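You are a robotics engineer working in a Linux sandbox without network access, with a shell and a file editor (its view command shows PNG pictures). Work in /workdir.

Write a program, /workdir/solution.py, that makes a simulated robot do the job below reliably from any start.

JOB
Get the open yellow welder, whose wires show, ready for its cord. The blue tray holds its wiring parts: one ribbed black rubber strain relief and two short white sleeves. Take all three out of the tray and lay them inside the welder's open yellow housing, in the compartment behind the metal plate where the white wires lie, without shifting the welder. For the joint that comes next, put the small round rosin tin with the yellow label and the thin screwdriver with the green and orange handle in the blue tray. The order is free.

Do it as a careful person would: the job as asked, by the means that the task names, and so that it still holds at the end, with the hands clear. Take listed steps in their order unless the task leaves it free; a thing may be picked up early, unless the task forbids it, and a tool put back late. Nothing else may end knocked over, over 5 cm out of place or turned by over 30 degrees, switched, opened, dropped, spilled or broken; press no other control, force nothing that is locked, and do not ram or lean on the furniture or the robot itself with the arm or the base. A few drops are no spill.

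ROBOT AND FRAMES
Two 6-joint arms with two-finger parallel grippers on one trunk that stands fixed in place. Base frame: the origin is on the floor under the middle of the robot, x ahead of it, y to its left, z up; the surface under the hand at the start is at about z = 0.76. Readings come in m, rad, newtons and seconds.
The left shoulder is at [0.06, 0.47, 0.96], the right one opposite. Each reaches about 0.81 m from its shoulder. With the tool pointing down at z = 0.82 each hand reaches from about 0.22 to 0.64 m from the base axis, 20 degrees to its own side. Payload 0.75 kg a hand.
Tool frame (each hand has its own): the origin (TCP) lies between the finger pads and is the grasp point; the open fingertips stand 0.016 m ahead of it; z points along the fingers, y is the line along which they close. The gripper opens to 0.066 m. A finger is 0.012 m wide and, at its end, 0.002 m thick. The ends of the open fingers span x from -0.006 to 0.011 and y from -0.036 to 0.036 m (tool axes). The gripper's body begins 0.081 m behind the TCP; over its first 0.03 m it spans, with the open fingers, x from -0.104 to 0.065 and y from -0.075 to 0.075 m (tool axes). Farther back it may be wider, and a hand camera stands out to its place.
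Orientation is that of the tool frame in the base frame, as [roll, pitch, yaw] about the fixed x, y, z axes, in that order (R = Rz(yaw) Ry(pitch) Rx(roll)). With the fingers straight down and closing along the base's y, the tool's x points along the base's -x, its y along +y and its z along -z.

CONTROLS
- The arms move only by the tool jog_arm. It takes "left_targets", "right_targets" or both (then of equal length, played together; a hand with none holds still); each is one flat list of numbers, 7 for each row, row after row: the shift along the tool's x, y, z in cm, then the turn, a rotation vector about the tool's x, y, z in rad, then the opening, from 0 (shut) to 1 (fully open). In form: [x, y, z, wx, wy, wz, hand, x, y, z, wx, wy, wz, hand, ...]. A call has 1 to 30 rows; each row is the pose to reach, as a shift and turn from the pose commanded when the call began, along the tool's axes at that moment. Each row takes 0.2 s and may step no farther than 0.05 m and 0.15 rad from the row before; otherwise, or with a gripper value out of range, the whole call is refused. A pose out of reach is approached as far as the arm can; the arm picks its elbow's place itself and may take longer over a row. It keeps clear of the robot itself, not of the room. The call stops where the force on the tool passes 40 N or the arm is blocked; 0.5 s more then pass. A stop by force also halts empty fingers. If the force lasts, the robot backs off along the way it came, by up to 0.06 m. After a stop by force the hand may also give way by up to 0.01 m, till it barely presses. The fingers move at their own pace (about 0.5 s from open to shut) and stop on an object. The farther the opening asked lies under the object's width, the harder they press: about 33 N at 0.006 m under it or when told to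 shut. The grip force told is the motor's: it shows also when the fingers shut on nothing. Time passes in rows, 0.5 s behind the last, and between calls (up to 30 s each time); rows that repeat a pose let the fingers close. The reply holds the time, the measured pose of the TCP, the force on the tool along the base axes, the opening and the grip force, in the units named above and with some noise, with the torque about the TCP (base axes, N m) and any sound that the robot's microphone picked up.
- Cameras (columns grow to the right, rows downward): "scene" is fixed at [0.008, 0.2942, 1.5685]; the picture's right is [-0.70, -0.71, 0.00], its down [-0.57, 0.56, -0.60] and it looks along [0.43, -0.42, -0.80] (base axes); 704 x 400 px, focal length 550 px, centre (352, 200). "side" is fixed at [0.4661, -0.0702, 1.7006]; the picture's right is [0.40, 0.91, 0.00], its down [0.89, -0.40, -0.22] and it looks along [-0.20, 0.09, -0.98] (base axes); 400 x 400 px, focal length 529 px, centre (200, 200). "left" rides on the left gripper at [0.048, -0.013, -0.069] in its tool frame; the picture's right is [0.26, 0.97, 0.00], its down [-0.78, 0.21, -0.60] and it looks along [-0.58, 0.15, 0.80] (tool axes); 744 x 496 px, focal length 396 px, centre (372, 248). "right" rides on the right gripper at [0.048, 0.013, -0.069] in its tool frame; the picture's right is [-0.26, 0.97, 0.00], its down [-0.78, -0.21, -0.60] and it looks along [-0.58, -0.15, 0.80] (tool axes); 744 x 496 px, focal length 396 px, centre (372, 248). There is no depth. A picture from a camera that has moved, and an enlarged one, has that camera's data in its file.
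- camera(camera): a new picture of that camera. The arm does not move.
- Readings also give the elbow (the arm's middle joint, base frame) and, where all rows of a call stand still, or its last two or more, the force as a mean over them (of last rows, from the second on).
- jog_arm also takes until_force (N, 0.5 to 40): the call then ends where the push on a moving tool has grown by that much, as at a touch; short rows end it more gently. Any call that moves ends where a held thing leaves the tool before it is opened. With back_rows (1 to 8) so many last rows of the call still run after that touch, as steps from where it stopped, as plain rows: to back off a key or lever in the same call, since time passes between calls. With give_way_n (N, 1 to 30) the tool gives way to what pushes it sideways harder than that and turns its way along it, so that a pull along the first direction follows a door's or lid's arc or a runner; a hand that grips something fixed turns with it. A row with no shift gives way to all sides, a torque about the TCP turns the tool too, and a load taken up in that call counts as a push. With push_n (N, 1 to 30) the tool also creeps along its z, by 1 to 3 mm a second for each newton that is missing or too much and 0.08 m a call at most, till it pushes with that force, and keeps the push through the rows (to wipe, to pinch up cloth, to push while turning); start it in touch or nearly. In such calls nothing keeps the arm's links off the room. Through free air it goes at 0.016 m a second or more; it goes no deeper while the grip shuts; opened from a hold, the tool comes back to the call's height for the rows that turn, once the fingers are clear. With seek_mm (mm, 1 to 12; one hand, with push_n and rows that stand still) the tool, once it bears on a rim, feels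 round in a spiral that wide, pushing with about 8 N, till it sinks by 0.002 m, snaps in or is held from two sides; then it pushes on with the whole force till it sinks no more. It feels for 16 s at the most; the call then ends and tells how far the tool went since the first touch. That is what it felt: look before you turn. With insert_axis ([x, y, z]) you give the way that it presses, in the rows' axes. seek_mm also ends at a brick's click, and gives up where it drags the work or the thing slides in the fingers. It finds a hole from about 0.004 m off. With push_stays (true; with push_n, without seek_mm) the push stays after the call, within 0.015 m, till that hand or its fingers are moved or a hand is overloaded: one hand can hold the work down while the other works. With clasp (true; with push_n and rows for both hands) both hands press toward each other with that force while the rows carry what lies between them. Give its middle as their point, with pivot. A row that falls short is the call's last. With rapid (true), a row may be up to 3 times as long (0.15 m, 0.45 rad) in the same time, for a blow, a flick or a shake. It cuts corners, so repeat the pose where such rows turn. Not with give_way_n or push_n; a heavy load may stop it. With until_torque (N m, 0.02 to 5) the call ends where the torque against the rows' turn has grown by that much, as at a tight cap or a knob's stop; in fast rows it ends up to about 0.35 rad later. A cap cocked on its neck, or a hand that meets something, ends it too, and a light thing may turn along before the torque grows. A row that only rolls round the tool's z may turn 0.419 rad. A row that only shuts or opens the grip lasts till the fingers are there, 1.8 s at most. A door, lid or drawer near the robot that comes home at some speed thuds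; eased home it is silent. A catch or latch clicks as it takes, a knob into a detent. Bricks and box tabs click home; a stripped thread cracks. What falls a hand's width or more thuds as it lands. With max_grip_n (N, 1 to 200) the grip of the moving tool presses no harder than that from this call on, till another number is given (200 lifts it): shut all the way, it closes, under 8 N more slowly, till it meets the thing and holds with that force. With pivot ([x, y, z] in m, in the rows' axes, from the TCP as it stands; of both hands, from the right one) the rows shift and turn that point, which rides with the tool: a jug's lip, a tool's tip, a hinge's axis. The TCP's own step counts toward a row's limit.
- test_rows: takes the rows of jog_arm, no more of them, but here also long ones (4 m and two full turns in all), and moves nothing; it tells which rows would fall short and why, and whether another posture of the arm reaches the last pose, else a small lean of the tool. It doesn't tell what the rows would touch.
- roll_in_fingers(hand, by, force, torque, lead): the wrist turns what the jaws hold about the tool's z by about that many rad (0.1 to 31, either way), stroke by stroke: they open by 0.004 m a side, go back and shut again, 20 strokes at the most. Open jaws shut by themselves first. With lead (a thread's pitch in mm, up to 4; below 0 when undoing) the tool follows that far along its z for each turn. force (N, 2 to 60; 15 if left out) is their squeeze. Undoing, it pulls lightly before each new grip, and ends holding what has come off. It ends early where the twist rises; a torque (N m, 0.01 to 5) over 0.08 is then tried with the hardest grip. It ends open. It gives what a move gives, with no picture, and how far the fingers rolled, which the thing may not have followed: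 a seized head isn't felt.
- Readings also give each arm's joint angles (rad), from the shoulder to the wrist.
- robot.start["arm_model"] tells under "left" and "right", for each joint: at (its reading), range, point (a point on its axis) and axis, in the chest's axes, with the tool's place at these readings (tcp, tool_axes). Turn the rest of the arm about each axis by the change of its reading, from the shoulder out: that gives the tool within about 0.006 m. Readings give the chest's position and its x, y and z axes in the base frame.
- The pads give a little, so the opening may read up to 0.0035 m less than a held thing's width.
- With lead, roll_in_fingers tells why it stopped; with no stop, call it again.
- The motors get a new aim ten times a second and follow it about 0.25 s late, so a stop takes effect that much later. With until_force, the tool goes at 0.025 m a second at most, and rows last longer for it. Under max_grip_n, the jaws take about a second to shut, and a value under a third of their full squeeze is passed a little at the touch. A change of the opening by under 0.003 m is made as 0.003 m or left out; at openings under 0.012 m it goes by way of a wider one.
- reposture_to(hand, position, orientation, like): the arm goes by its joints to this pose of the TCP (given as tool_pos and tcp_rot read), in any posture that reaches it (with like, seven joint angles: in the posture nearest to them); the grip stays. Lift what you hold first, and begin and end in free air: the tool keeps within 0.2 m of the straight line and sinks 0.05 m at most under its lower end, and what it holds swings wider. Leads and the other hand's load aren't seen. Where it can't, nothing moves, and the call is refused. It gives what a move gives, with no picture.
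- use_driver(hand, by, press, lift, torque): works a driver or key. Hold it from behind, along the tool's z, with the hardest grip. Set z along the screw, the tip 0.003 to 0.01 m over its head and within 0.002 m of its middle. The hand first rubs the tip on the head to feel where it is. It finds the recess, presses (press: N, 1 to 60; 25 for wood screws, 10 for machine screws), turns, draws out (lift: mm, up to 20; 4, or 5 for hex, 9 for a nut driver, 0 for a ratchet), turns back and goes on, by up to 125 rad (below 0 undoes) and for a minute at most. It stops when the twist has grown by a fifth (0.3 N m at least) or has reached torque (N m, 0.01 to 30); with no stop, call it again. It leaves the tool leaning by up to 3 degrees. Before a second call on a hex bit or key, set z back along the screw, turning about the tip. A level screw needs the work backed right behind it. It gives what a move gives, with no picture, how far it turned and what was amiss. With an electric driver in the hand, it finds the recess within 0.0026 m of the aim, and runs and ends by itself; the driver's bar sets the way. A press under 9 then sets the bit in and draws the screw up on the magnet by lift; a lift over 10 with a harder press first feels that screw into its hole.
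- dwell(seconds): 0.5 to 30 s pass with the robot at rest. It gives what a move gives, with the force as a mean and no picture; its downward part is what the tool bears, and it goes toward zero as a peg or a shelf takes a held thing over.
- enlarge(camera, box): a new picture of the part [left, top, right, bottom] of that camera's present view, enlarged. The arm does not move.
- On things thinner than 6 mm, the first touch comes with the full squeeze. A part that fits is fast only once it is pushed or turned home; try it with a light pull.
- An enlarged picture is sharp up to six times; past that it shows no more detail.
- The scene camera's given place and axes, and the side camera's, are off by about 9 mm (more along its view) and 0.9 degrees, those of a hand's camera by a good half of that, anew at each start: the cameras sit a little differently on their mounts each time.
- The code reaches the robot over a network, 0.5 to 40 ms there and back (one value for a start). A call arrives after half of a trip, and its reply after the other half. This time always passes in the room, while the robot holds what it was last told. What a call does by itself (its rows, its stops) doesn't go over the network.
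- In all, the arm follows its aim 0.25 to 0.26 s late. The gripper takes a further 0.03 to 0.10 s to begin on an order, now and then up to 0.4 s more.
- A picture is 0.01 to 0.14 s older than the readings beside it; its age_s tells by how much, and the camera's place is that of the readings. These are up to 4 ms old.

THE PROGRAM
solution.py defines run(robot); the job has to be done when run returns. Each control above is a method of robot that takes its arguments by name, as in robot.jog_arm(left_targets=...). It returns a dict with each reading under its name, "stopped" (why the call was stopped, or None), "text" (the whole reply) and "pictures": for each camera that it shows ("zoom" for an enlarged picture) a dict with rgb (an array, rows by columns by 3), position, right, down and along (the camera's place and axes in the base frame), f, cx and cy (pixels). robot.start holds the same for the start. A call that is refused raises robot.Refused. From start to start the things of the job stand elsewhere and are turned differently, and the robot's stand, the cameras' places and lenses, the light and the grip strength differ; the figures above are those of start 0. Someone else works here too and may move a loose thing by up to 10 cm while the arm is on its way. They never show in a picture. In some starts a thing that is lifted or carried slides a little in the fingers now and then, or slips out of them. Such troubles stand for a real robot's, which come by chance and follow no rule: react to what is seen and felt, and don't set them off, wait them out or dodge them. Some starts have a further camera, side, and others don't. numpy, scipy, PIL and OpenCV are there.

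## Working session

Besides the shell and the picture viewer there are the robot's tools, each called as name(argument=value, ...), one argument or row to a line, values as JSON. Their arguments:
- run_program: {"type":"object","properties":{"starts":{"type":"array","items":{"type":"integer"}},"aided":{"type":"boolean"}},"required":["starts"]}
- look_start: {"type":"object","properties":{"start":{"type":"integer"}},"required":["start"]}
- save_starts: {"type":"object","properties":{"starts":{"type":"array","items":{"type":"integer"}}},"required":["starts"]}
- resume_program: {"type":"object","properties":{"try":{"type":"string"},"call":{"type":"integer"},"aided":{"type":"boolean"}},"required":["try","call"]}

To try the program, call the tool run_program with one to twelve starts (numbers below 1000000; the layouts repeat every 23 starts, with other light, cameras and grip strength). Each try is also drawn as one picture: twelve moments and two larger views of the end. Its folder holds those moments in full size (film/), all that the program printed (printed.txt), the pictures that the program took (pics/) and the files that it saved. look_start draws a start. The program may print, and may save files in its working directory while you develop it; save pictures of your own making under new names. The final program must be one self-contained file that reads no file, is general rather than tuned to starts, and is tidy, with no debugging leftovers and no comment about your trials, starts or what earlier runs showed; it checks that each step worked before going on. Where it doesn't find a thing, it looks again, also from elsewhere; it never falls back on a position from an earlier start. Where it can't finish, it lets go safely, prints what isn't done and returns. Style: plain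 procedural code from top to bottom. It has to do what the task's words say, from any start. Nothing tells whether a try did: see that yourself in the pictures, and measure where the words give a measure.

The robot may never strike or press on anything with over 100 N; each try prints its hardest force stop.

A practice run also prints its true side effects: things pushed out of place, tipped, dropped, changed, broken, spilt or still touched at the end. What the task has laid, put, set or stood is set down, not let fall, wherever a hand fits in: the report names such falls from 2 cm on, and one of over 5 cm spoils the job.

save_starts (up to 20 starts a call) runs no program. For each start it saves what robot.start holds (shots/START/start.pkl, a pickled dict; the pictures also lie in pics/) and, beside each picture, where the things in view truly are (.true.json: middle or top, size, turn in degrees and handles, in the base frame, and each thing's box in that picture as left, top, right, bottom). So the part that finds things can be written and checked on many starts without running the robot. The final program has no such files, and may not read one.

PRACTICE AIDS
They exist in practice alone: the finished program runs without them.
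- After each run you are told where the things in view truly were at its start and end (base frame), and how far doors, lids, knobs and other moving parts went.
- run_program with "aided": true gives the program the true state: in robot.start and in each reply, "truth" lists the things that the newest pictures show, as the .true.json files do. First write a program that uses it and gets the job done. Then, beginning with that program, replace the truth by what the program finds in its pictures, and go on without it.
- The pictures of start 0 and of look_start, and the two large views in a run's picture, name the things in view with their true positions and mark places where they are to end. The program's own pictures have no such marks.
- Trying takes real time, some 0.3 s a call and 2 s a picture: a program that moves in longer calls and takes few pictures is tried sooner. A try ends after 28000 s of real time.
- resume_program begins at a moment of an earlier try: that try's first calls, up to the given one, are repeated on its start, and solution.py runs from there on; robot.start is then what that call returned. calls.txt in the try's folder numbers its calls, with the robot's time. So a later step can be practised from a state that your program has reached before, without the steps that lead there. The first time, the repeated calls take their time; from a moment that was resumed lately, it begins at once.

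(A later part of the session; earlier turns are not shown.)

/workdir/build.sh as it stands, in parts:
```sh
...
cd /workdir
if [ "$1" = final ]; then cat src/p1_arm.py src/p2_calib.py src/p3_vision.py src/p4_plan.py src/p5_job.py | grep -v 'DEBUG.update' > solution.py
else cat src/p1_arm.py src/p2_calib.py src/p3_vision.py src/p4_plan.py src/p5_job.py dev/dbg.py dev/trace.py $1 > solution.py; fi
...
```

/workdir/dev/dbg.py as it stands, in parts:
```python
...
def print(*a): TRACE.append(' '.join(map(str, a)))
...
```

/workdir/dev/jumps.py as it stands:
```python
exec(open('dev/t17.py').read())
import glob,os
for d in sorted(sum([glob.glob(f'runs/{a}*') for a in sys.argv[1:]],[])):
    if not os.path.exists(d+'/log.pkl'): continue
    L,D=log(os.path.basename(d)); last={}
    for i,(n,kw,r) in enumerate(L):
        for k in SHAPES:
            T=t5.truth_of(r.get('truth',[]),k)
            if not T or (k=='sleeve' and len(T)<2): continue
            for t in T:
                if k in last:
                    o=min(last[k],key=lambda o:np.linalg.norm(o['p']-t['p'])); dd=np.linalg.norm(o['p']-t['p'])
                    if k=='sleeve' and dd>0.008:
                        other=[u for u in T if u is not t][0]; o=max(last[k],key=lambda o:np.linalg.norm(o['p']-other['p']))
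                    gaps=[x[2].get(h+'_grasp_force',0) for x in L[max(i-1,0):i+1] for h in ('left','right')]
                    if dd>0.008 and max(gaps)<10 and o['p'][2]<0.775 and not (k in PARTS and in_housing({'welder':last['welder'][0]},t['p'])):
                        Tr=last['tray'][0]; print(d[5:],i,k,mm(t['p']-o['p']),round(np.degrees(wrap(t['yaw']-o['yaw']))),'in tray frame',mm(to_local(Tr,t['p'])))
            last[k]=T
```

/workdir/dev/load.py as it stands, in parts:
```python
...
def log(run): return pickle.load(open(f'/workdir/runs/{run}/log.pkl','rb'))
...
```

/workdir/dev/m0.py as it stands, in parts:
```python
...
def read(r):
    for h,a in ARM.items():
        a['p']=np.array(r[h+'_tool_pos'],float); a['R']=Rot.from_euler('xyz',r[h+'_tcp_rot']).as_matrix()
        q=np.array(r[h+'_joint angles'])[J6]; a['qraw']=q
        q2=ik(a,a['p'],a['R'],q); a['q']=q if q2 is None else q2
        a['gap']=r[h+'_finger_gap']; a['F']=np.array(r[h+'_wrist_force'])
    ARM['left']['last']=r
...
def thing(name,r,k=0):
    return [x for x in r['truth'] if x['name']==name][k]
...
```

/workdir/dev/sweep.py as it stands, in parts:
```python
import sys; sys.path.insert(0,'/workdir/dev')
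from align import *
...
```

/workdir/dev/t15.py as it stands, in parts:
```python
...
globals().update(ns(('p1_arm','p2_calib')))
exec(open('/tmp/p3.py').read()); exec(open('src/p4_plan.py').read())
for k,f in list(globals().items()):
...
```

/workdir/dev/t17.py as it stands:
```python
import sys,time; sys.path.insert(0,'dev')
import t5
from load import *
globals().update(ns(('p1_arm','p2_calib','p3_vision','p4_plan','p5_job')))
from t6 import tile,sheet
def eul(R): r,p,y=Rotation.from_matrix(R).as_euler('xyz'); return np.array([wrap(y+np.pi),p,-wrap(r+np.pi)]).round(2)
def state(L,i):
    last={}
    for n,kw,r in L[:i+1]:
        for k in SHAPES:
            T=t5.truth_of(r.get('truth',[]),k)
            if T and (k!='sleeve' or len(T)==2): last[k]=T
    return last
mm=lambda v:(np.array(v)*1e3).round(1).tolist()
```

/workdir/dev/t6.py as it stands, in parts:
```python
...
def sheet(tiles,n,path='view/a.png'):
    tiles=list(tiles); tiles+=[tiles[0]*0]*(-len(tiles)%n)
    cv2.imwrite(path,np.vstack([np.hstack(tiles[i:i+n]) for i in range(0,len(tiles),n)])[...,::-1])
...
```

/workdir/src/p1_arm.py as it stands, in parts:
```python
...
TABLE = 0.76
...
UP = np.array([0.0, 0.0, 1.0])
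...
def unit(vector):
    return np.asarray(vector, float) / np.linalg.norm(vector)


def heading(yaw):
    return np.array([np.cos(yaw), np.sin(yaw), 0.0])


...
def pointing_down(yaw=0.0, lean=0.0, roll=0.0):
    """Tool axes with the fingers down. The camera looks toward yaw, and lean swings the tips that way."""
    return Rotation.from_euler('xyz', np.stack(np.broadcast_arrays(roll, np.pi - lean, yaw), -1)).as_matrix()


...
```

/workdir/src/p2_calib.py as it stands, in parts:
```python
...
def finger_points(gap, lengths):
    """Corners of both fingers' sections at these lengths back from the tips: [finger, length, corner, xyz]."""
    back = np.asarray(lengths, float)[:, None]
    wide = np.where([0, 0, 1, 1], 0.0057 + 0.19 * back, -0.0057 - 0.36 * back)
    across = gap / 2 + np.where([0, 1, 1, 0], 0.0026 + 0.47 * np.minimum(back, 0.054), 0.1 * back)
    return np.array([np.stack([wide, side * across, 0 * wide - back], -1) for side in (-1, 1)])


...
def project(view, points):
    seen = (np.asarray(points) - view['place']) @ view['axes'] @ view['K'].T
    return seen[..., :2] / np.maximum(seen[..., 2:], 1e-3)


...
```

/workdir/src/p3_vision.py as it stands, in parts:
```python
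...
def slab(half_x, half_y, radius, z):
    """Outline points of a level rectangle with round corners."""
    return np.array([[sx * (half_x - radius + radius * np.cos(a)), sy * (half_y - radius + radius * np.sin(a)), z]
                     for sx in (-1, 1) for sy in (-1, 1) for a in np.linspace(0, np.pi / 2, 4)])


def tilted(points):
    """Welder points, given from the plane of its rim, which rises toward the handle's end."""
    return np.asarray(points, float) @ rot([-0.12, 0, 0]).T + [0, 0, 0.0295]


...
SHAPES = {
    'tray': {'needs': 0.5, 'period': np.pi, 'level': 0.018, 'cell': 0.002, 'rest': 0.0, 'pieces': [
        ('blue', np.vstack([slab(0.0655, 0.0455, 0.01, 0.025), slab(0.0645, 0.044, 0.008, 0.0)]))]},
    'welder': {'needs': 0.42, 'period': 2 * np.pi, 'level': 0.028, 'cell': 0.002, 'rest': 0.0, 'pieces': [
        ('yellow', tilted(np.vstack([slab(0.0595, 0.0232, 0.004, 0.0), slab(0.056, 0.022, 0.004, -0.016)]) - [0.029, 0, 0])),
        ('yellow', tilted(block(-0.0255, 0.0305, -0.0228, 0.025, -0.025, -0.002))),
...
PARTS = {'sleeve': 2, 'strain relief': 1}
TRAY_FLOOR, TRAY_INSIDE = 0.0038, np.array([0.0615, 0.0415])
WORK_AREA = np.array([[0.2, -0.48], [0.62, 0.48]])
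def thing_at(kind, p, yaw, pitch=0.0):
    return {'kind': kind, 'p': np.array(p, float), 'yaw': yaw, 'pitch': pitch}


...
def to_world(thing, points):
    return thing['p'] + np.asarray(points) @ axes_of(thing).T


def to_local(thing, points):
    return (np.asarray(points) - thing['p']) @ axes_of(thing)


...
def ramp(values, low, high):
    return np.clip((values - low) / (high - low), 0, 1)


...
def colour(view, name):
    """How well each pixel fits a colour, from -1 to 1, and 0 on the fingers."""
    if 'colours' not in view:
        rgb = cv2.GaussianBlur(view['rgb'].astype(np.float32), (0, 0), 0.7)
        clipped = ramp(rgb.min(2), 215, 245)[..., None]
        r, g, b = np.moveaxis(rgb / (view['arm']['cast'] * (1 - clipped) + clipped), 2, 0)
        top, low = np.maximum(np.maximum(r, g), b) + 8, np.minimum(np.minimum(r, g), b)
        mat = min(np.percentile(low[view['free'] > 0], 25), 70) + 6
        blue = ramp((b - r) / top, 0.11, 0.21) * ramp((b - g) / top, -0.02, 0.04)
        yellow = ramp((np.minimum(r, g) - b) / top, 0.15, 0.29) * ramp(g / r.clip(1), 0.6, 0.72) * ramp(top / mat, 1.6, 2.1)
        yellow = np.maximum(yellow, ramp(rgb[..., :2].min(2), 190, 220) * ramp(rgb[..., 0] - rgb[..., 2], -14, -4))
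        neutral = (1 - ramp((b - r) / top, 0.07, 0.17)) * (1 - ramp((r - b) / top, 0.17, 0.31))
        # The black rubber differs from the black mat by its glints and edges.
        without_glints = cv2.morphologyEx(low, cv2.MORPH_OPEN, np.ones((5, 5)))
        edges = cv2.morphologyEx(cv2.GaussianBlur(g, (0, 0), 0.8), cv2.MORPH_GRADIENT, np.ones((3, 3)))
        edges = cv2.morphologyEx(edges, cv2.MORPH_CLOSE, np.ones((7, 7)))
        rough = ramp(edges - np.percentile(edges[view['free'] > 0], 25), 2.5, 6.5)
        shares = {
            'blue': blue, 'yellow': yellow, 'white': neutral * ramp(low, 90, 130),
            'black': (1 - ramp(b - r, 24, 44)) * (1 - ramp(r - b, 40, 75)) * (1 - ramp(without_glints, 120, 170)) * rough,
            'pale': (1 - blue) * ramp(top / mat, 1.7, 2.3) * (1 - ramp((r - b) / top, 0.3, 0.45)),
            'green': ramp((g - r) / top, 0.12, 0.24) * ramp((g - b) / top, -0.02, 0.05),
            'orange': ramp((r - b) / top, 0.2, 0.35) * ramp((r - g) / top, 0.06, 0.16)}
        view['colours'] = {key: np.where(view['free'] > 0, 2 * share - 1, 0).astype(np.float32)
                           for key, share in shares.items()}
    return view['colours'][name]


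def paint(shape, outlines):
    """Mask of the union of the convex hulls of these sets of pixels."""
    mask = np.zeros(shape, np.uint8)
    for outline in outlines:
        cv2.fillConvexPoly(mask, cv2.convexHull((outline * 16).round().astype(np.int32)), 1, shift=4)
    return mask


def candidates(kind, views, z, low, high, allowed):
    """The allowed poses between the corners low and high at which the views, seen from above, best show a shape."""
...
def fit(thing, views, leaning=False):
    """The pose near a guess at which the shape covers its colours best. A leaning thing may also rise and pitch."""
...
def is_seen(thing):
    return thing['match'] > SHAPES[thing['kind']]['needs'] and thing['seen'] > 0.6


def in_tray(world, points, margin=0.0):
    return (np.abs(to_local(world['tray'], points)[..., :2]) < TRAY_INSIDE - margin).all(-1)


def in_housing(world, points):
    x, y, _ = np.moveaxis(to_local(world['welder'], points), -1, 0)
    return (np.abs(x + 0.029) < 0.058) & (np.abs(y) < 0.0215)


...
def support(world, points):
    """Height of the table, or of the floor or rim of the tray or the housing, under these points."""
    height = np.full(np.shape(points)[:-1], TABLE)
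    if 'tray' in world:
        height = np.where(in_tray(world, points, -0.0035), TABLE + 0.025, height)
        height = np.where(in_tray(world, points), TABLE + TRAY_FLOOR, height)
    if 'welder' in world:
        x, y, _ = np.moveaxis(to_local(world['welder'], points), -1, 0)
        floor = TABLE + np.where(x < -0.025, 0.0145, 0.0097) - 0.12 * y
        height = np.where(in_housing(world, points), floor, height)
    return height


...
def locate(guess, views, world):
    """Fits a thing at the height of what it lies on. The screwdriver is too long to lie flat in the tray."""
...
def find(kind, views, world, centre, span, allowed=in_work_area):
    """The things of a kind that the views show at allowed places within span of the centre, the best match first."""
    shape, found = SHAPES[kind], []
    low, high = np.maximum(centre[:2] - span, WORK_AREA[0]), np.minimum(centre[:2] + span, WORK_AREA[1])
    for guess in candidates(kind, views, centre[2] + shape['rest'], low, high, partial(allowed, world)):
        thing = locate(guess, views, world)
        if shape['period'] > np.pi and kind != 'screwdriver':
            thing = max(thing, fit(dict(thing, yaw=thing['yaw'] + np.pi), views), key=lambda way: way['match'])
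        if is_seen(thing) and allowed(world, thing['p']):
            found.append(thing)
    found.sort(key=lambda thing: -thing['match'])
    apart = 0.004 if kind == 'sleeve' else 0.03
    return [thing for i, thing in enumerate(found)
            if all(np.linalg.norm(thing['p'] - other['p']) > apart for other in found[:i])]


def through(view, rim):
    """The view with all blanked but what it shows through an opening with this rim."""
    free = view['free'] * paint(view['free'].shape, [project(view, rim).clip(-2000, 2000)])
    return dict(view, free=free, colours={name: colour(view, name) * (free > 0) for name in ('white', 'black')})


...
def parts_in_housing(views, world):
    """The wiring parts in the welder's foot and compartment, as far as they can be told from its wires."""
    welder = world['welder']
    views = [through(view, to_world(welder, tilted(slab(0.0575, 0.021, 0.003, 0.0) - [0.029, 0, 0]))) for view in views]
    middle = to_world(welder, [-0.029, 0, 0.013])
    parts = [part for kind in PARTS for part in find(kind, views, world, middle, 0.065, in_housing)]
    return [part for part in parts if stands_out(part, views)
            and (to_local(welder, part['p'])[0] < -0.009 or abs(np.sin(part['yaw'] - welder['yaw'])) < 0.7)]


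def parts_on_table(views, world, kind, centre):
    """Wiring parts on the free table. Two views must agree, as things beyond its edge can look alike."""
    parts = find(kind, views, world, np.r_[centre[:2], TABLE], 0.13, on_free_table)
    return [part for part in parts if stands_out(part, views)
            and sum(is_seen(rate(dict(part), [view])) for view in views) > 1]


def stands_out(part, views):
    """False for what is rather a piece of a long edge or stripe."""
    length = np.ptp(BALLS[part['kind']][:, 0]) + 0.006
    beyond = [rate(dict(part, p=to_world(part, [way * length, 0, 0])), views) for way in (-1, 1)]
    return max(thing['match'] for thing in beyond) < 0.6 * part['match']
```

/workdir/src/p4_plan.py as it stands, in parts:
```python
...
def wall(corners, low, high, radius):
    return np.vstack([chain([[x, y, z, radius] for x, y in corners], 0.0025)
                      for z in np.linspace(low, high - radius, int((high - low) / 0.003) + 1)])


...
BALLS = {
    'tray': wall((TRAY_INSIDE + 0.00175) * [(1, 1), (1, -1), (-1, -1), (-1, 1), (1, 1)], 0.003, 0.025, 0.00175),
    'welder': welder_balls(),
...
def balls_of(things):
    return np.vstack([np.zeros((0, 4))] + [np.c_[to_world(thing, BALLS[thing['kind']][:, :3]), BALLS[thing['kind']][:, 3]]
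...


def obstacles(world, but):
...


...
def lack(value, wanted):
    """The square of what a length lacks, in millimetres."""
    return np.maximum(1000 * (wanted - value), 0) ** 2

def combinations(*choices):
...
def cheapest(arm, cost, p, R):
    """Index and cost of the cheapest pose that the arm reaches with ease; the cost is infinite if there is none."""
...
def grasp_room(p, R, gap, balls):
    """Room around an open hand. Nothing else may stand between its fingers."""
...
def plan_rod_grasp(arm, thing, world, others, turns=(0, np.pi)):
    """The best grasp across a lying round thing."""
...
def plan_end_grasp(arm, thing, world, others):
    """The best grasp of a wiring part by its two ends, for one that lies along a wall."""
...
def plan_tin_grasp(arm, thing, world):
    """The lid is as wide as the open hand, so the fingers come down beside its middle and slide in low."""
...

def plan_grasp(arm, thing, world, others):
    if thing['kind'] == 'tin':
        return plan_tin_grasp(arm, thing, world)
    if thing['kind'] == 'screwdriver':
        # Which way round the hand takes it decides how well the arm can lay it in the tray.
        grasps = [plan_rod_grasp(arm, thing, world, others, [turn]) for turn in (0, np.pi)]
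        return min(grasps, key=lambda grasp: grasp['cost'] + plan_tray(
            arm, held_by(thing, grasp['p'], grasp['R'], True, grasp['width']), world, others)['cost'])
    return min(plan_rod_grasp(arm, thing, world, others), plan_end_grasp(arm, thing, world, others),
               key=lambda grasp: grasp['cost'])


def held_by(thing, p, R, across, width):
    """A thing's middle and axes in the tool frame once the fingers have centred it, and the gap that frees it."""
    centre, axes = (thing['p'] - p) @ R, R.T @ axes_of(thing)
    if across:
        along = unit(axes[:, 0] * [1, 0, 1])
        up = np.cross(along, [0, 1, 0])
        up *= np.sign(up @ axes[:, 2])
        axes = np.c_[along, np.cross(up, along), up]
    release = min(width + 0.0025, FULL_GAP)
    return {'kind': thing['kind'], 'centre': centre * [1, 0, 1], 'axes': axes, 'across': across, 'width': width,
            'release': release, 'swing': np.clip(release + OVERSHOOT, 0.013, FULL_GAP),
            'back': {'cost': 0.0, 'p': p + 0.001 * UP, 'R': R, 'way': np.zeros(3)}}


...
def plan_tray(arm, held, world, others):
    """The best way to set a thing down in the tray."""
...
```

```bash
cd /workdir && cp -r src src_v4 && python - <<'E'
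import re
def sub(path,a,b,n=1):
    s=open(path).read(); assert s.count(a)>=1,(path,a); open(path,'w').write(s.replace(a,b) if n==0 else s.replace(a,b,n))
V='src/p3_vision.py'
sub(V,"""            'blue': blue, 'yellow': yellow, 'white': neutral * ramp(low, 90, 130),
""","""            'blue': np.maximum(blue, 0.5 * clipped[..., 0]), 'yellow': yellow, 'white': neutral * ramp(low, 90, 130),
""")
s=open(V).read()
a=s.index("def through(view, rim):"); b=s.index("def parts_on_table(")
s=s[:a]+'''def through(view, rim, kind):
    """The view with all blanked but what it shows through an opening with this rim. Glare hides a sleeve."""
    free = view['free'] * paint(view['free'].shape, [project(view, rim).clip(-2000, 2000)])
    if kind == 'sleeve':
        size = int(0.014 * view['K'][0, 0] / np.linalg.norm(rim.mean(0) - view['place']))
        glare = cv2.morphologyEx((colour(view, 'white') > -0.6).astype(np.uint8), cv2.MORPH_OPEN,
                                 cv2.getStructuringElement(cv2.MORPH_ELLIPSE, (size, size)))
        free[cv2.dilate(glare, np.ones((5, 5))) > 0] = 0
    return dict(view, free=free, colours={name: colour(view, name) * (free > 0) for name in ('white', 'black')})


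def parts_in_tray(views, world):
    tray = world['tray']
    rim, middle = to_world(tray, slab(*TRAY_INSIDE, 0.006, 0.025)), tray['p'] + TRAY_FLOOR * UP
    return [part for kind in PARTS
            for part in find(kind, [through(view, rim, kind) for view in views], world, middle, 0.075, in_tray)]


def parts_in_housing(views, world):
    """The wiring parts in the welder's foot and compartment, as far as they can be told from its wires."""
    welder, parts = world['welder'], []
    rim = to_world(welder, tilted(slab(0.0575, 0.021, 0.003, 0.0) - [0.029, 0, 0]))
    for kind in PARTS:
        inner = [through(view, rim, kind) for view in views]
        parts += [part for part in find(kind, inner, world, to_world(welder, [-0.029, 0, 0.013]), 0.065, in_housing)
                  if stands_out(part, inner)]
    return [part for part in parts
            if to_local(welder, part['p'])[0] < -0.009 or abs(np.sin(part['yaw'] - welder['yaw'])) < 0.7]


'''+s[b:]
open(V,'w').write(s)
E
cat > dev/t20.py <<'E'
"""offline part detection over logged inspections: compares with truth"""
exec(open('dev/t17.py').read())
import glob,os,re
from multiprocessing import Pool
def one(d):
    run=os.path.basename(d); L,D=log(run); out=[]; tr=open(d+'/trace.txt').read()
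    calls=[int(x) for x in re.findall(r'\[(\d+)\] parts_in_tray',tr)]
    arms={a['hand']:a for a in D['arms']}
    for c in calls:
        views=[dict(v,arm=arms[v['arm']['hand']]) for i,v in D['snaps'] if i<=c][-4:]
        T=state(L,c); off=D['world']['welder']['p']-state(L,len(L))['welder'][0]['p']
        W={k:fit(dict(T[k][0],p=T[k][0]['p']+off),views) for k in('tray','welder')}
        s=f"{c}:T{W['tray']['match']:.2f}"
        P=parts_in_tray(views,W); H=parts_in_housing(views,W)
        for k in PARTS:
            for t in T[k]:
                q=t['p']+off; near=[p for p in P+H if p['kind']==k and np.linalg.norm((p['p']-q)[:2])<0.006]
                where='t' if in_tray(W,q) else 'h'
                if near:
                    e=np.linalg.norm((near[0]['p']-q)[:2])
                    s+=f" {k[1]}{where}{near[0]['match']*100:.0f}"+(f"(e{e*1e3:.0f})" if e>0.003 else '')
                else: s+=f" {k[1]}{where}"+('MISS' if where=='t' else '-')
            for p in P+H:
                if p['kind']==k and min(np.linalg.norm((p['p']-t['p']-off)[:2]) for t in T[k])>=0.006: s+=f" FALSE{k[1]}{'t' if in_tray(W,p['p']) else 'h'}{p['match']*100:.0f}{mm(to_local(W['tray' if in_tray(W,p['p']) else 'welder'],p['p']))}"
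        out.append(s)
    return run+' '+' | '.join(out)
if __name__=='__main__':
    ds=sorted(sum([glob.glob(f'runs/{a}*') for a in sys.argv[1:]],[]))
    for r in Pool(2).imap(one,ds): print(r,flush=True)
E
OMP_NUM_THREADS=1 python dev/t20.py 026
```

```text
026_start10 46:T0.81 lt79(e4) lt74(e4) FALSElt46[30.2, 4.5, 6.3] tt61(e4) | 83:T0.81 lt74(e3) lh55 tt61(e5) | 118:T0.84 lh69 lh69(e5) tt60(e6) | 153:T0.79 lh- lh- th56
026_start11 46:T0.94 ltMISS ltMISS tt75 | 62:T0.94 ltMISS ltMISS tt77 | 97:T0.95 lt52 lt54 th62 | 133:T0.95 ltMISS lh51 th56(e5) | 141:T0.96 lt46 lh53 th57 | 178:T0.97 lh- lh- th53
026_start12 46:T0.96 lt73 lt71 tt78 | 83:T0.96 lt69 lh56 tt75 | 118:T0.97 lh47 lh45 tt76 | 154:T0.97 lh- lh- th66
026_start13 46:T0.93 lt70 lt68 tt67 | 84:T0.90 lt73 lh57 tt62 | 122:T0.91 lh53(e5) lh53(e4) tt62 | 155:T0.92 lh- lh- th59(e5)
026_start14 46:T0.97 lt66 lt69 tt77 | 82:T0.96 lt54 lh57 tt80 | 117:T0.96 lh- lh47 tt79 | 150:T0.98 lh52(e4) lh52 th57
026_start15 46:T0.91 lt75 lt75 tt63 | 85:T0.91 lt74 lh63 tt61(e3) | 126:T0.92 lh71 lh71 tt62(e4) | 159:T0.93 lh62 lh62(e4) th59
026_start16 46:T0.79 lt76 lt75 tt59 | 82:T0.73 lt78 lh59 tt62 | 116:T0.74 lt67 lh50 th53 | 124:T0.78 lt79 lh58 th60 | 138:T0.75 lt76 lh50 th54 | 146:T0.79 lt80 lh54 th60
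026_start17 46:T0.94 lt76 lt75 tt71 | 83:T0.93 lt74 lh63 tt58 | 118:T0.93 lh84 lh84 tt57 | 151:T0.94 lh54(e5) lh54(e6) th72
026_start18 46:T0.95 lt70 lt65 tt79 | 84:T0.95 lt61 lh60 tt76(e3) | 120:T0.96 lh64 lh55 tt75(e4) | 154:T0.96 lh53 lh- th67(e4)
026_start19 46:T0.77 lt75 lt73 tt63 | 83:T0.77 lt75 lh- tt61 | 121:T0.72 lh- lh- tt60(e4) | 155:T0.71 lh49 lh- th71(e6)
```

```bash
cd /workdir && cat > dev/t21.py <<'E'
exec(open('dev/t17.py').read())
tiles=[]
for run,c in [x.split(':') for x in sys.argv[1:]]:
    L,D=log(run); arms={a['hand']:a for a in D['arms']}; W=state(L,int(c))['tray'][0]
    views=[dict(v,arm=arms[v['arm']['hand']]) for i,v in D['snaps'] if i<=int(c)][-4:]
    row=[[],[]]
    for v in views:
        c_=project(v,to_world(W,[0,0,0.01])); size=300; h=110; Z=size/2/h
        M=np.array([[Z,0,size/2-Z*c_[0]],[0,Z,size/2-Z*c_[1]]])
        row[0].append(cv2.warpAffine(v['rgb'],M,(size,size),flags=cv2.INTER_CUBIC))
        row[1].append(cv2.warpAffine(np.dstack([(colour(v,'white')*127+128).astype(np.uint8)]*3),M,(size,size)))
        s=[project(v,t['p']+D['world']['welder']['p']-state(L,len(L))['welder'][0]['p']).round().astype(int) for t in state(L,int(c))['sleeve']]
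        print([v['rgb'][y,x].tolist() for x,y in s if 0<=x<744 and 0<=y<496], 'floor',v['rgb'][np.clip(int(c_[1])+12,0,495),np.clip(int(c_[0])+40,0,743)], v['arm']['cast'])
    tiles+=row[0]+row[1]
sheet(tiles,4)
E
python dev/t21.py 026_start11:46 026_start14:82
```

```text
[[222, 217, 217], [219, 214, 215]] floor [42 41 36] [1.0708 1.0102 0.9236]
[[236, 228, 228], [232, 227, 225]] floor [136 153 193] [1.0708 1.0102 0.9236]
[[230, 223, 221], [229, 222, 220]] floor [ 95 126 183] [1.0708 1.0102 0.9236]
[[219, 216, 217], [218, 216, 219]] floor [166 187 214] [1.0708 1.0102 0.9236]
[[255, 249, 226]] floor [175 212 254] [1.0733 1.0284 0.9042]
[[255, 255, 252], [42, 38, 31]] floor [111 146 194] [1.0733 1.0284 0.9042]
[[231, 224, 224], [225, 215, 200]] floor [136 155 191] [1.0733 1.0284 0.9042]
[[254, 251, 249], [206, 188, 166]] floor [101 139 191] [1.0733 1.0284 0.9042]
```

View /workdir/view/a.png

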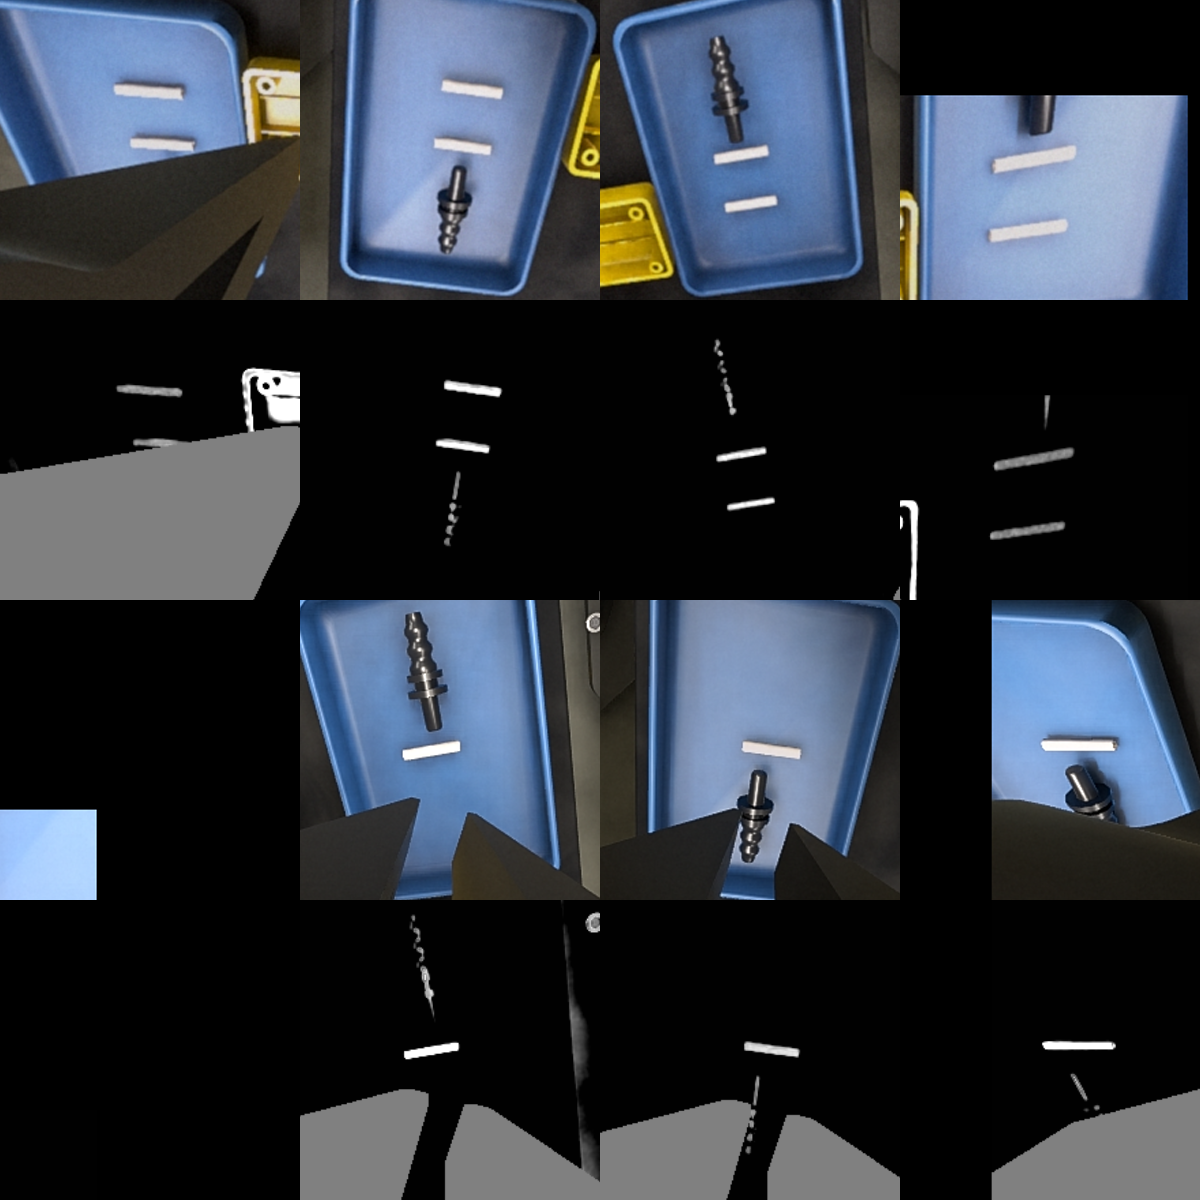

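```bash
cd /workdir && python - <<'E'
def sub(path,a,b):
    s=open(path).read(); assert s.count(a)==1,(path,a); open(path,'w').write(s.replace(a,b))
V='src/p3_vision.py'
sub(V,"""        neutral = (1 - ramp((b - r) / top, 0.07, 0.17)) * (1 - ramp((r - b) / top, 0.17, 0.31))
""","""        cool = np.minimum(b - r, rgb[..., 2] - rgb[..., 0])
        neutral = (1 - ramp(cool / top, 0.07, 0.17)) * (1 - ramp((r - b) / top, 0.17, 0.31))
""")
E
OMP_NUM_THREADS=1 python dev/t20.py 026 025 023 | sed -E 's/:T[0-9.]+//g; s/ tt[0-9]+//g; s/\(e[0-9]\)//g'
```

```text
023_start1 46 lt84 lt84 FALSElt47[29.8, 5.5, 6.3] FALSElt47[36.1, 5.7, 6.3] | 86 lt84 lh58 | 109 lt83 lh57 | 132 lt82 lh57 | 156 lt82 lh59 | 191 lh48 lh49 | 226 lh52 lh- th64
023_start5 46 lt85 lt84 | 71 lt84 lt83 | 108 lt84 lh49 | 143 lh48 lh48 | 175 lh- lh- th58
023_start6 46 lt71 lt70 | 80 lt69 lh57 | 118 lh59 lh57 | 152 lh- lh52 th61
023_start7 46 lt77 lt79 | 84 lt79 lh57 | 120 lh53 lh47 | 158 lh- lh45 th53
023_start8 46 lt80 lt79 | 86 lt78 lh64 | 121 lh81 lh81 | 153 lh- lh- th68
023_start9 46 lt75 lt75 | 60 lt74 lt63 | 95 lh46 lt63 | 128 lh- lt59 th- | 136 lh- ltMISS th58 | 152 lh- lt65 th- FALSEth64[-4.5, 15.5, 15.0] | 160 lh- ltMISS th58 | 278 lh- ltMISS th-
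025_start1 46 lt85 lt84 FALSElt48[35.9, 6.2, 6.3] FALSElt47[29.4, 6.0, 6.3] | 83 lt80 lh57 | 119 lh57 lh55 | 155 lh- lh55 th59
025_start7 46 lt77 lt81 | 87 lt76 lh59 | 127 lh63 lh57 | 164 lh57 lh- th69
025_start8 46 lt80 lt79 | 84 lt77 lh58 | 121 lh48 lh56 | 156 lh- lh58 th64
025_start9 46 lt75 lt74 | 84 lt76 lh64 | 122 lh78 lh78 | 156 lh66 lh66 th69
026_start10 46 lt81 lt77 FALSElt50[30.2, 4.5, 6.3] FALSElt49[35.2, 5.0, 6.3] | 83 lt76 lh55 | 118 lh69 lh69 | 153 lh- lh- th56
026_start11 46 lt83 lt82 | 62 lt83 lt81 | 97 lt83 lt82 th62 | 133 lt81 lh51 th56 | 141 lt82 lh52 th57 | 178 lh- lh- th53
026_start12 46 lt83 lt81 | 83 lt80 lh56 | 118 lh47 lh45 | 154 lh- lh- th66
026_start13 46 lt91 lt90 | 84 lt88 lh57 | 122 lh53 lh53 | 155 lh- lh- th59
026_start14 46 lt86 lt87 | 82 lt81 lh57 | 117 lh- lh47 | 150 lh52 lh52 th57
026_start15 46 lt88 lt88 FALSElt52[31.1, 5.9, 6.3] FALSElt50[35.8, 6.2, 6.3] | 85 lt89 lh63 | 126 lh71 lh71 | 159 lh62 lh62 th59
026_start16 46 lt86 lt78 FALSElt55[36.5, 6.6, 6.3] FALSElt54[30.3, 6.0, 6.3] | 82 lt82 lh59 | 116 lt83 lh50 th53 | 124 lt87 lh59 th60 | 138 lt88 lh50 th54 | 146 lt88 lh55 th60
026_start17 46 lt77 lt77 | 83 lt76 lh64 | 118 lh84 lh84 | 151 lh54 lh54 th72
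026_start18 46 lt83 lt79 | 84 lt79 lh61 | 120 lh64 lh56 | 154 lh53 lh- th67
026_start19 46 lt75 lt73 | 83 lt75 lh- | 121 lh- lh- | 155 lh49 lh- th71
```

```bash
cd /workdir && python dev/t21.py 023_start9:136 023_start9:160 >/dev/null; python - <<'E'
exec(open('/workdir/dev/t17.py').read().replace("'dev'","'/workdir/dev'"))
L,D=log('023_start9')
for c in (60,128,136,152,160,278):
    T=state(L,c); print(c,[(mm(to_local(T['tray'][0],s['p'])),round(np.degrees(s['yaw']-T['tray'][0]['yaw']))) for s in T['sleeve'] if in_tray({'tray':T['tray'][0]},s['p'],-0.01)])
E
```

```text
60 [([-2.0, 5.0, 6.0], 90), ([-59.0, -4.0, 6.0], 90)]
128 [([-60.0, -4.0, 6.0], 90)]
136 [([-60.0, -4.0, 6.0], 90)]
152 [([-60.0, -4.0, 6.0], 90)]
160 [([-60.0, -4.0, 6.0], 90)]
278 [([-58.7, -6.2, 31.0], 90)]
```

View /workdir/view/a.png

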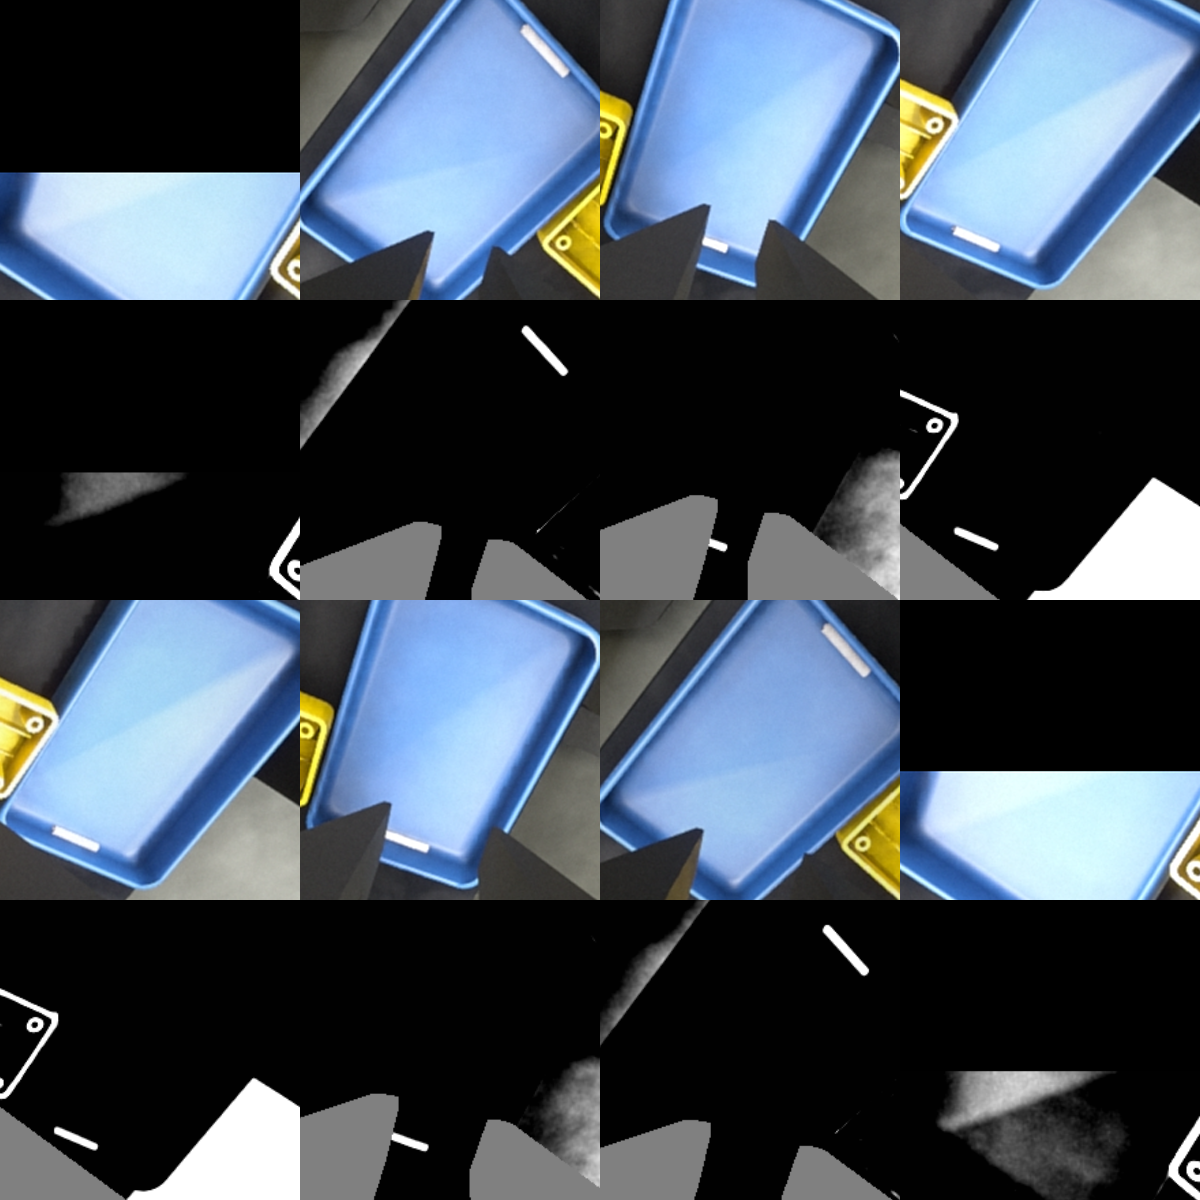

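```bash
cd /workdir && python dev/jumps.py 016 017 018 019 020 021 022 023 | grep -vE ', (2[5-9]|3[0-9])\.0\] -?[0-9]+ in' | head -20; sed -n 8,14p runs/026_start11/trace.txt | cut -c1-150; cat > dev/t22.py <<'E'
exec(open('dev/t17.py').read())
L,D=log('023_start9'); arms={a['hand']:a for a in D['arms']}
for c in (136,160):
    views=[dict(v,arm=arms[v['arm']['hand']]) for i,v in D['snaps'] if i<=c][-4:]
    T=state(L,c); off=D['world']['welder']['p']-state(L,len(L))['welder'][0]['p']
    W={k:fit(dict(T[k][0],p=T[k][0]['p']+off),views) for k in('tray','welder')}; tray=W['tray']; print(mm(tray['p']-T['tray'][0]['p']),mm(off))
    vs=[through(v,to_world(tray, slab(*TRAY_INSIDE, 0.006, 0.025)),'sleeve') for v in views]
    for g in candidates('sleeve',vs,TABLE+0.0063,tray['p'][:2]-0.075,tray['p'][:2]+0.075,partial(in_tray,W)):
        f=locate(g,vs,W); print(mm(to_local(tray,g['p'])),mm(to_local(tray,f['p'])),f['match'],f['seen'])
E
python dev/t22.py
```

```text
023_start9 49 sleeve [-9.0, 33.0, 0.0] 0 in tray frame [-59.0, -4.0, 6.0]
023_start9 193 tray [-8.0, 5.0, 0.0] -6 in tray frame [-4.7, -8.2, 0.0]
023_start9 362 tin [-3.0, 4.0, 15.0] 0 in tray frame [-20.0, -10.2, 21.0]
[46] parts_in_tray strain m0.75 e[0.3, 0.3, -0.7] -178
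[46] parts_in_housing none
[52] hover True [0.7, -0.6, 2.4] R[-1.54, 0.6, -0.0] dR[0.4, 0.2, -0.0] gap 0.0206
[53]   hover fit strain m0.68 e[0.5, -6.2, -0.7] 180 moved [0.3, -6.5, 0.0] seen 1.0
[53] pick_up strain relief FAILED
[62] track True tray m0.94 e[-0.7, 0.3, 0.0] -0
[62] track True welder m0.62 e[-0.3, 1.3, 0.0] 0
[6.2, -5.6, 0.0] [5.2, -8.6, 0.0]
[-60.1, -2.6, 6.3] [-61.5, -2.6, 6.3] 0.6743553904305517 1.0
[5.7, -5.9, 0.0] [5.2, -8.6, 0.0]
[-60.8, -2.3, 6.3] [-61.5, -1.6, 6.3] 0.659595311036584 1.0
```

```bash
cd /workdir && python - <<'E'
def sub(path,a,b):
    s=open(path).read(); assert s.count(a)==1,(path,a); open(path,'w').write(s.replace(a,b))
V='src/p3_vision.py'; P='src/p4_plan.py'; J='src/p5_job.py'
sub(V,"np.array([0.0615, 0.0415])","np.array([0.0625, 0.0425])")
sub(V,"in_tray(world, points, -0.0035), TABLE + 0.025","in_tray(world, points, -0.0025), TABLE + 0.025")
sub(P,"wall((TRAY_INSIDE + 0.00175) * [(1, 1), (1, -1), (-1, -1), (-1, 1), (1, 1)], 0.003, 0.025, 0.00175)",
      "wall((TRAY_INSIDE + 0.0015) * [(1, 1), (1, -1), (-1, -1), (-1, 1), (1, 1)], 0.003, 0.025, 0.0015)")
sub(V,"""    return [part for kind in PARTS
            for part in find(kind, [through(view, rim, kind) for view in views], world, middle, 0.075, in_tray)]
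""","""    parts = [part for kind in PARTS
             for part in find(kind, [through(view, rim, kind) for view in views], world, middle, 0.075, in_tray)]
    return [part for part in parts if not is_glint(part, parts)]
""")
sub(V,"""    return [part for part in parts
            if to_local(welder, part['p'])[0] < -0.009 or abs(np.sin(part['yaw'] - welder['yaw'])) < 0.7]
""","""    return [part for part in parts if not is_glint(part, parts)
            and (to_local(welder, part['p'])[0] < -0.009 or abs(np.sin(part['yaw'] - welder['yaw'])) < 0.7)]
""")
sub(V,"""        if is_seen(thing) and allowed(world, thing['p']):
""","""        if is_seen(thing) and allowed(world, thing['p'] + np.clip(guess['p'] - thing['p'], -0.003, 0.003)):
""")
open(V,'a').write('''

def is_glint(part, parts):
    """True for a sleeve that is rather the shine along the strain relief."""
    return part['kind'] == 'sleeve' and any(
        (np.abs(to_local(other, part['p'])[:2]) < [0.02, 0.0045]).all() for other in parts if other['kind'] != 'sleeve')
''')
sub(P,'''def held_by(thing,''','''def plan_push(arm, part, world, others, way):
    """The best way to push a lying part by this vector with the shut fingers."""
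    ahead, own = unit(way), balls_of([part])
    yaw, lean, roll, aside, height = combinations(
        np.arctan2(ahead[1], ahead[0]) + np.arange(4) * np.pi / 2, [-0.25, 0, 0.2, 0.4, 0.6], np.linspace(-0.45, 0.45, 5),
        np.linspace(-0.006, 0.006, 7), [0.0015, 0.003, 0.0045])
    R = pointing_down(yaw, lean, roll)
    tips = finger_points(0.0, [0.0]).reshape(-1, 3) @ R.transpose(0, 2, 1)
    rear = ((own[:, :3] - part['p']) @ ahead - own[:, 3]).min()
    p = part['p'] + np.outer(rear - 0.003 - (tips @ ahead).max(1), ahead) + np.outer(aside, np.cross(UP, ahead))
    p[:, 2] = height + (support(world, p[:, None] + tips) - tips[..., 2]).max(1)
    p[:, 2] = np.minimum(p[:, 2], part['p'][2] + 0.006)
    way, balls = way + 0.003 * ahead, np.vstack([obstacles(world, None), balls_of(others)])
    room = np.min([grasp_room(p + share * way, R, 0.0, balls) for share in (0, 0.5, 1)], 0)
    touch = np.min([grasp_room(p + step * ahead, R, 0.0, own) for step in (0.007, 0.011)], 0)
    cost = (lack(room, 0.002) + lack(grasp_room(p, R, 0.0, own), 0.002) + 3 * lack(-touch, 0.003)
            + 2 * np.abs(roll) + 2 * np.abs(lean - 0.2) + 300 * np.abs(aside))
    i, cost = cheapest(arm, cost, p, R)
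    return {'cost': cost, 'p': p[i], 'R': R[i], 'gap': 0.0, 'way': way}


def plan_pushes(arm, part, world, others):
    """Pushes that take a part along the welder's foot into the compartment, or to where it is easier to grip."""
    if in_housing(world, part['p']):
        way = (-0.007 - to_local(world['welder'], part['p'])[0]) * heading(world['welder']['yaw'])
        return [plan_push(arm, part, world, others, way)]
    pushes = []
    for turn in np.arange(4) * np.pi / 2:
        way = 0.02 * heading(part['yaw'] + turn)
        push = plan_push(arm, part, world, others, way)
        push['cost'] += 10 + min(grasp['cost'] for grasp in plan_grasps(arm, dict(part, p=part['p'] + way), world, others))
        pushes.append(push)
    return pushes


def held_by(thing,''')
s=open(P).read()
a=s.index("def plan_grasp(arm"); b=s.index("def plan_push(")
s=s[:a]+'''def plan_grasps(arm, thing, world, others):
    """The best grasp of each sort that suits a thing."""
    if thing['kind'] in PARTS:
        return [plan_rod_grasp(arm, thing, world, others), plan_end_grasp(arm, thing, world, others)]
    if thing['kind'] == 'tin':
        return [plan_tin_grasp(arm, thing, world)]
    # Which way round the hand takes the screwdriver decides how well the arm can lay it in the tray.
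    grasps = [plan_rod_grasp(arm, thing, world, others, [turn]) for turn in (0, np.pi)]
    for grasp in grasps:
        grasp['cost'] += plan_tray(arm, held_by(thing, grasp['p'], grasp['R'], True, grasp['width']), world, others)['cost']
    return grasps


'''+s[b:]
open(P,'w').write(s)
E
cat > dev/t23.py <<'E'
exec(open('dev/t17.py').read())
from multiprocessing import Pool
L,D=log('025_start9'); a=D['arms'][0]
W={'tray':thing_at('tray',[0.365,0.009,TABLE],-np.pi/2),'welder':thing_at('welder',[0.5,0.036,TABLE],0.0),'tin':thing_at('tin',[0.39,0.14,TABLE],0)}
def one(j):
    kind,x,y=j; yaw=0 if kind=='sleeve' else np.pi/2
    th=thing_at(kind,to_world(W['tray'],[x/1e3,y/1e3,TRAY_FLOOR+SHAPES[kind]['rest']]),yaw)
    g=plan_grasps(a,th,W,[]); s=f"{g[0]['cost']:.0f}/{g[1]['cost']:.0f}"
    if min(x['cost'] for x in g)>18:
        p=plan_pushes(a,th,W,[]); i=np.argmin([x['cost'] for x in p]); s+=f"/P{i}:{p[i]['cost']:.0f}"
    return s.ljust(16)
if __name__=='__main__':
  t=time.time()
  for kind,X,Y in (('sleeve',(0,40,46,52,56,60,-60),(0,10,16,22,26,30,-30)),('strain relief',(0,25,33,40,-40),(0,20,28,32,35,-35))):
    R=Pool(2).map(one,[(kind,x,y) for x in X for y in Y]); print(kind,Y)
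    for i,x in enumerate(X): print(x,'\t',*R[i*len(Y):(i+1)*len(Y)])
  print(time.time()-t)
E
OMP_NUM_THREADS=1 python dev/t23.py
```

```text
sleeve (0, 10, 16, 22, 26, 30, -30)
0 	 2/10             2/10             2/17             2/67             2/126            2/177            5/174           
40 	 3/10             3/10             3/19             3/69             3/126            3/176            7/175           
46 	 10/10            10/10            10/20            10/69            10/127           10/176           20/175/P2:14    
52 	 40/10            40/11            40/20/P1:19      40/70/P1:19      40/128/P1:19     40/174/P1:19     58/175/P2:14    
56 	 91/11            91/12            91/22/P2:26      91/71/P2:67      91/128/P1:73     91/176/P1:73     94/175/P2:16    
60 	 169/16           169/17           170/25/P2:43     169/71/P2:73     170/127/P3:98    169/176/P3:99    170/176/P2:19   
-60 	 169/15           169/15           170/20/P2:39     169/67/P2:72     170/78/P3:86     169/78/P2:75     171/78/P2:27    
strain relief (0, 20, 28, 32, 35, -35)
0 	 0/10             2/10             7/10             16/10            28/10            23/10           
25 	 0/14             2/14             7/15             16/15            28/15            23/14           
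33 	 0/74             2/75             7/76             16/76            28/76/P0:38      23/73/P2:34     
40 	 0/175            2/175            7/175            16/175           28/175/P2:36     23/152/P2:34    
-40 	 5/171            5/173            10/174           19/174/P0:11     30/174/P0:11     35/152/P0:11    
54.313143253326416
```

```bash
cd /workdir && python - <<'E'
def sub(path,a,b):
    s=open(path).read(); assert s.count(a)==1,(path,a); open(path,'w').write(s.replace(a,b))
P='src/p4_plan.py'
sub(P,"""    yaw, lean, roll, aside, height = combinations(
        np.arctan2(ahead[1], ahead[0]) + np.arange(4) * np.pi / 2, [-0.25, 0, 0.2, 0.4, 0.6], np.linspace(-0.45, 0.45, 5),
        np.linspace(-0.006, 0.006, 7), [0.0015, 0.003, 0.0045])
""","""    yaw, lean, roll, aside, behind, height = combinations(
        np.arctan2(ahead[1], ahead[0]) + np.arange(4) * np.pi / 2, [-0.25, 0, 0.2, 0.4, 0.6], np.linspace(-0.5, 0.5, 5),
        np.linspace(-0.006, 0.006, 7), [0.001, 0.003], [0.0015, 0.004])
""")
sub(P,"""np.outer(rear - 0.003 - (tips @ ahead).max(1), ahead) + np.outer(aside, np.cross(UP, ahead))
    p[:, 2] = height + (support(world, p[:, None] + tips) - tips[..., 2]).max(1)
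    p[:, 2] = np.minimum(p[:, 2], part['p'][2] + 0.006)
""","""np.outer(rear - behind - (tips @ ahead).max(1), ahead) + np.outer(aside, np.cross(UP, ahead))
    floor = support(world, p)
    p[:, 2] = floor + height - tips[..., 2].min(1)
""")
sub(P,"for share in (0, 0.5, 1)], 0)\n    touch","for share in (0, 0.3, 0.6, 1)], 0)\n    touch")
sub(P,"""+ 2 * np.abs(roll) + 2 * np.abs(lean - 0.2) + 300 * np.abs(aside))""","""+ 2 * np.abs(roll) + 2 * np.abs(lean - 0.2) + 300 * np.abs(aside)
            + 1000 * (np.abs(floor - support(world, part['p'])) > 0.006) + 1000 * (floor == TABLE) * (part['p'][2] > TABLE + 0.005))""")
E
cat > dev/t24.py <<'E'
exec(open('dev/t23.py').read().split("if __name__")[0])
for x,y in ((56,22),(60,16),(60,22),(60,26),(-60,22),(60,-22)):
    th=thing_at('sleeve',to_world(W['tray'],[x/1e3,y/1e3,TRAY_FLOOR+0.0025]),0); way=-0.02*np.sign(y)*heading(0)
    t=time.time(); P=plan_push(a,th,W,[],way); t=time.time()-t; B=obstacles(W,None); own=balls_of([th]); p,R=P['p'][None],P['R'][None]
    print(x,y,round(P['cost'],1),mm(to_local(W['tray'],P['p'])),eul(P['R']),'room',[mm(grasp_room(p+s*P['way'],R,0,B)[0]) for s in (0,.3,1)],'own',[mm(grasp_room(p+s*unit(way),R,0,own)[0]) for s in (0,.007,.011)],round(t,1))
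E
python dev/t24.py
```

```text
56 22 15.4 [52.0, 40.3, 7.7] [-1.57  0.2   0.5 ] room [-0.2, -0.3, -0.3] own [1.4, -1.4, -1.4] 0.8
60 16 9.1 [60.0, 35.8, 7.9] [-3.14 -0.25  0.5 ] room [0.3, 0.3, 0.3] own [0.8, -2.0, -2.0] 0.7
60 22 27.1 [58.0, 38.5, 7.3] [ 1.57 -0.25 -0.25] room [-2.1, -1.1, -1.1] own [0.7, -1.4, -1.5] 0.7
60 26 34.8 [54.0, 42.3, 7.7] [-1.57  0.2   0.5 ] room [-2.1, -2.2, -2.0] own [0.6, -0.9, -1.0] 0.7
-60 22 20.2 [-56.0, 40.3, 7.9] [-1.57 -0.25  0.5 ] room [-0.0, 0.3, 0.2] own [1.8, -0.9, -0.9] 1.1
60 -22 28.8 [58.0, -38.5, 7.3] [ 1.57 -0.25  0.25] room [-2.1, -1.1, -1.1] own [0.7, -1.4, -1.5] 0.4
```

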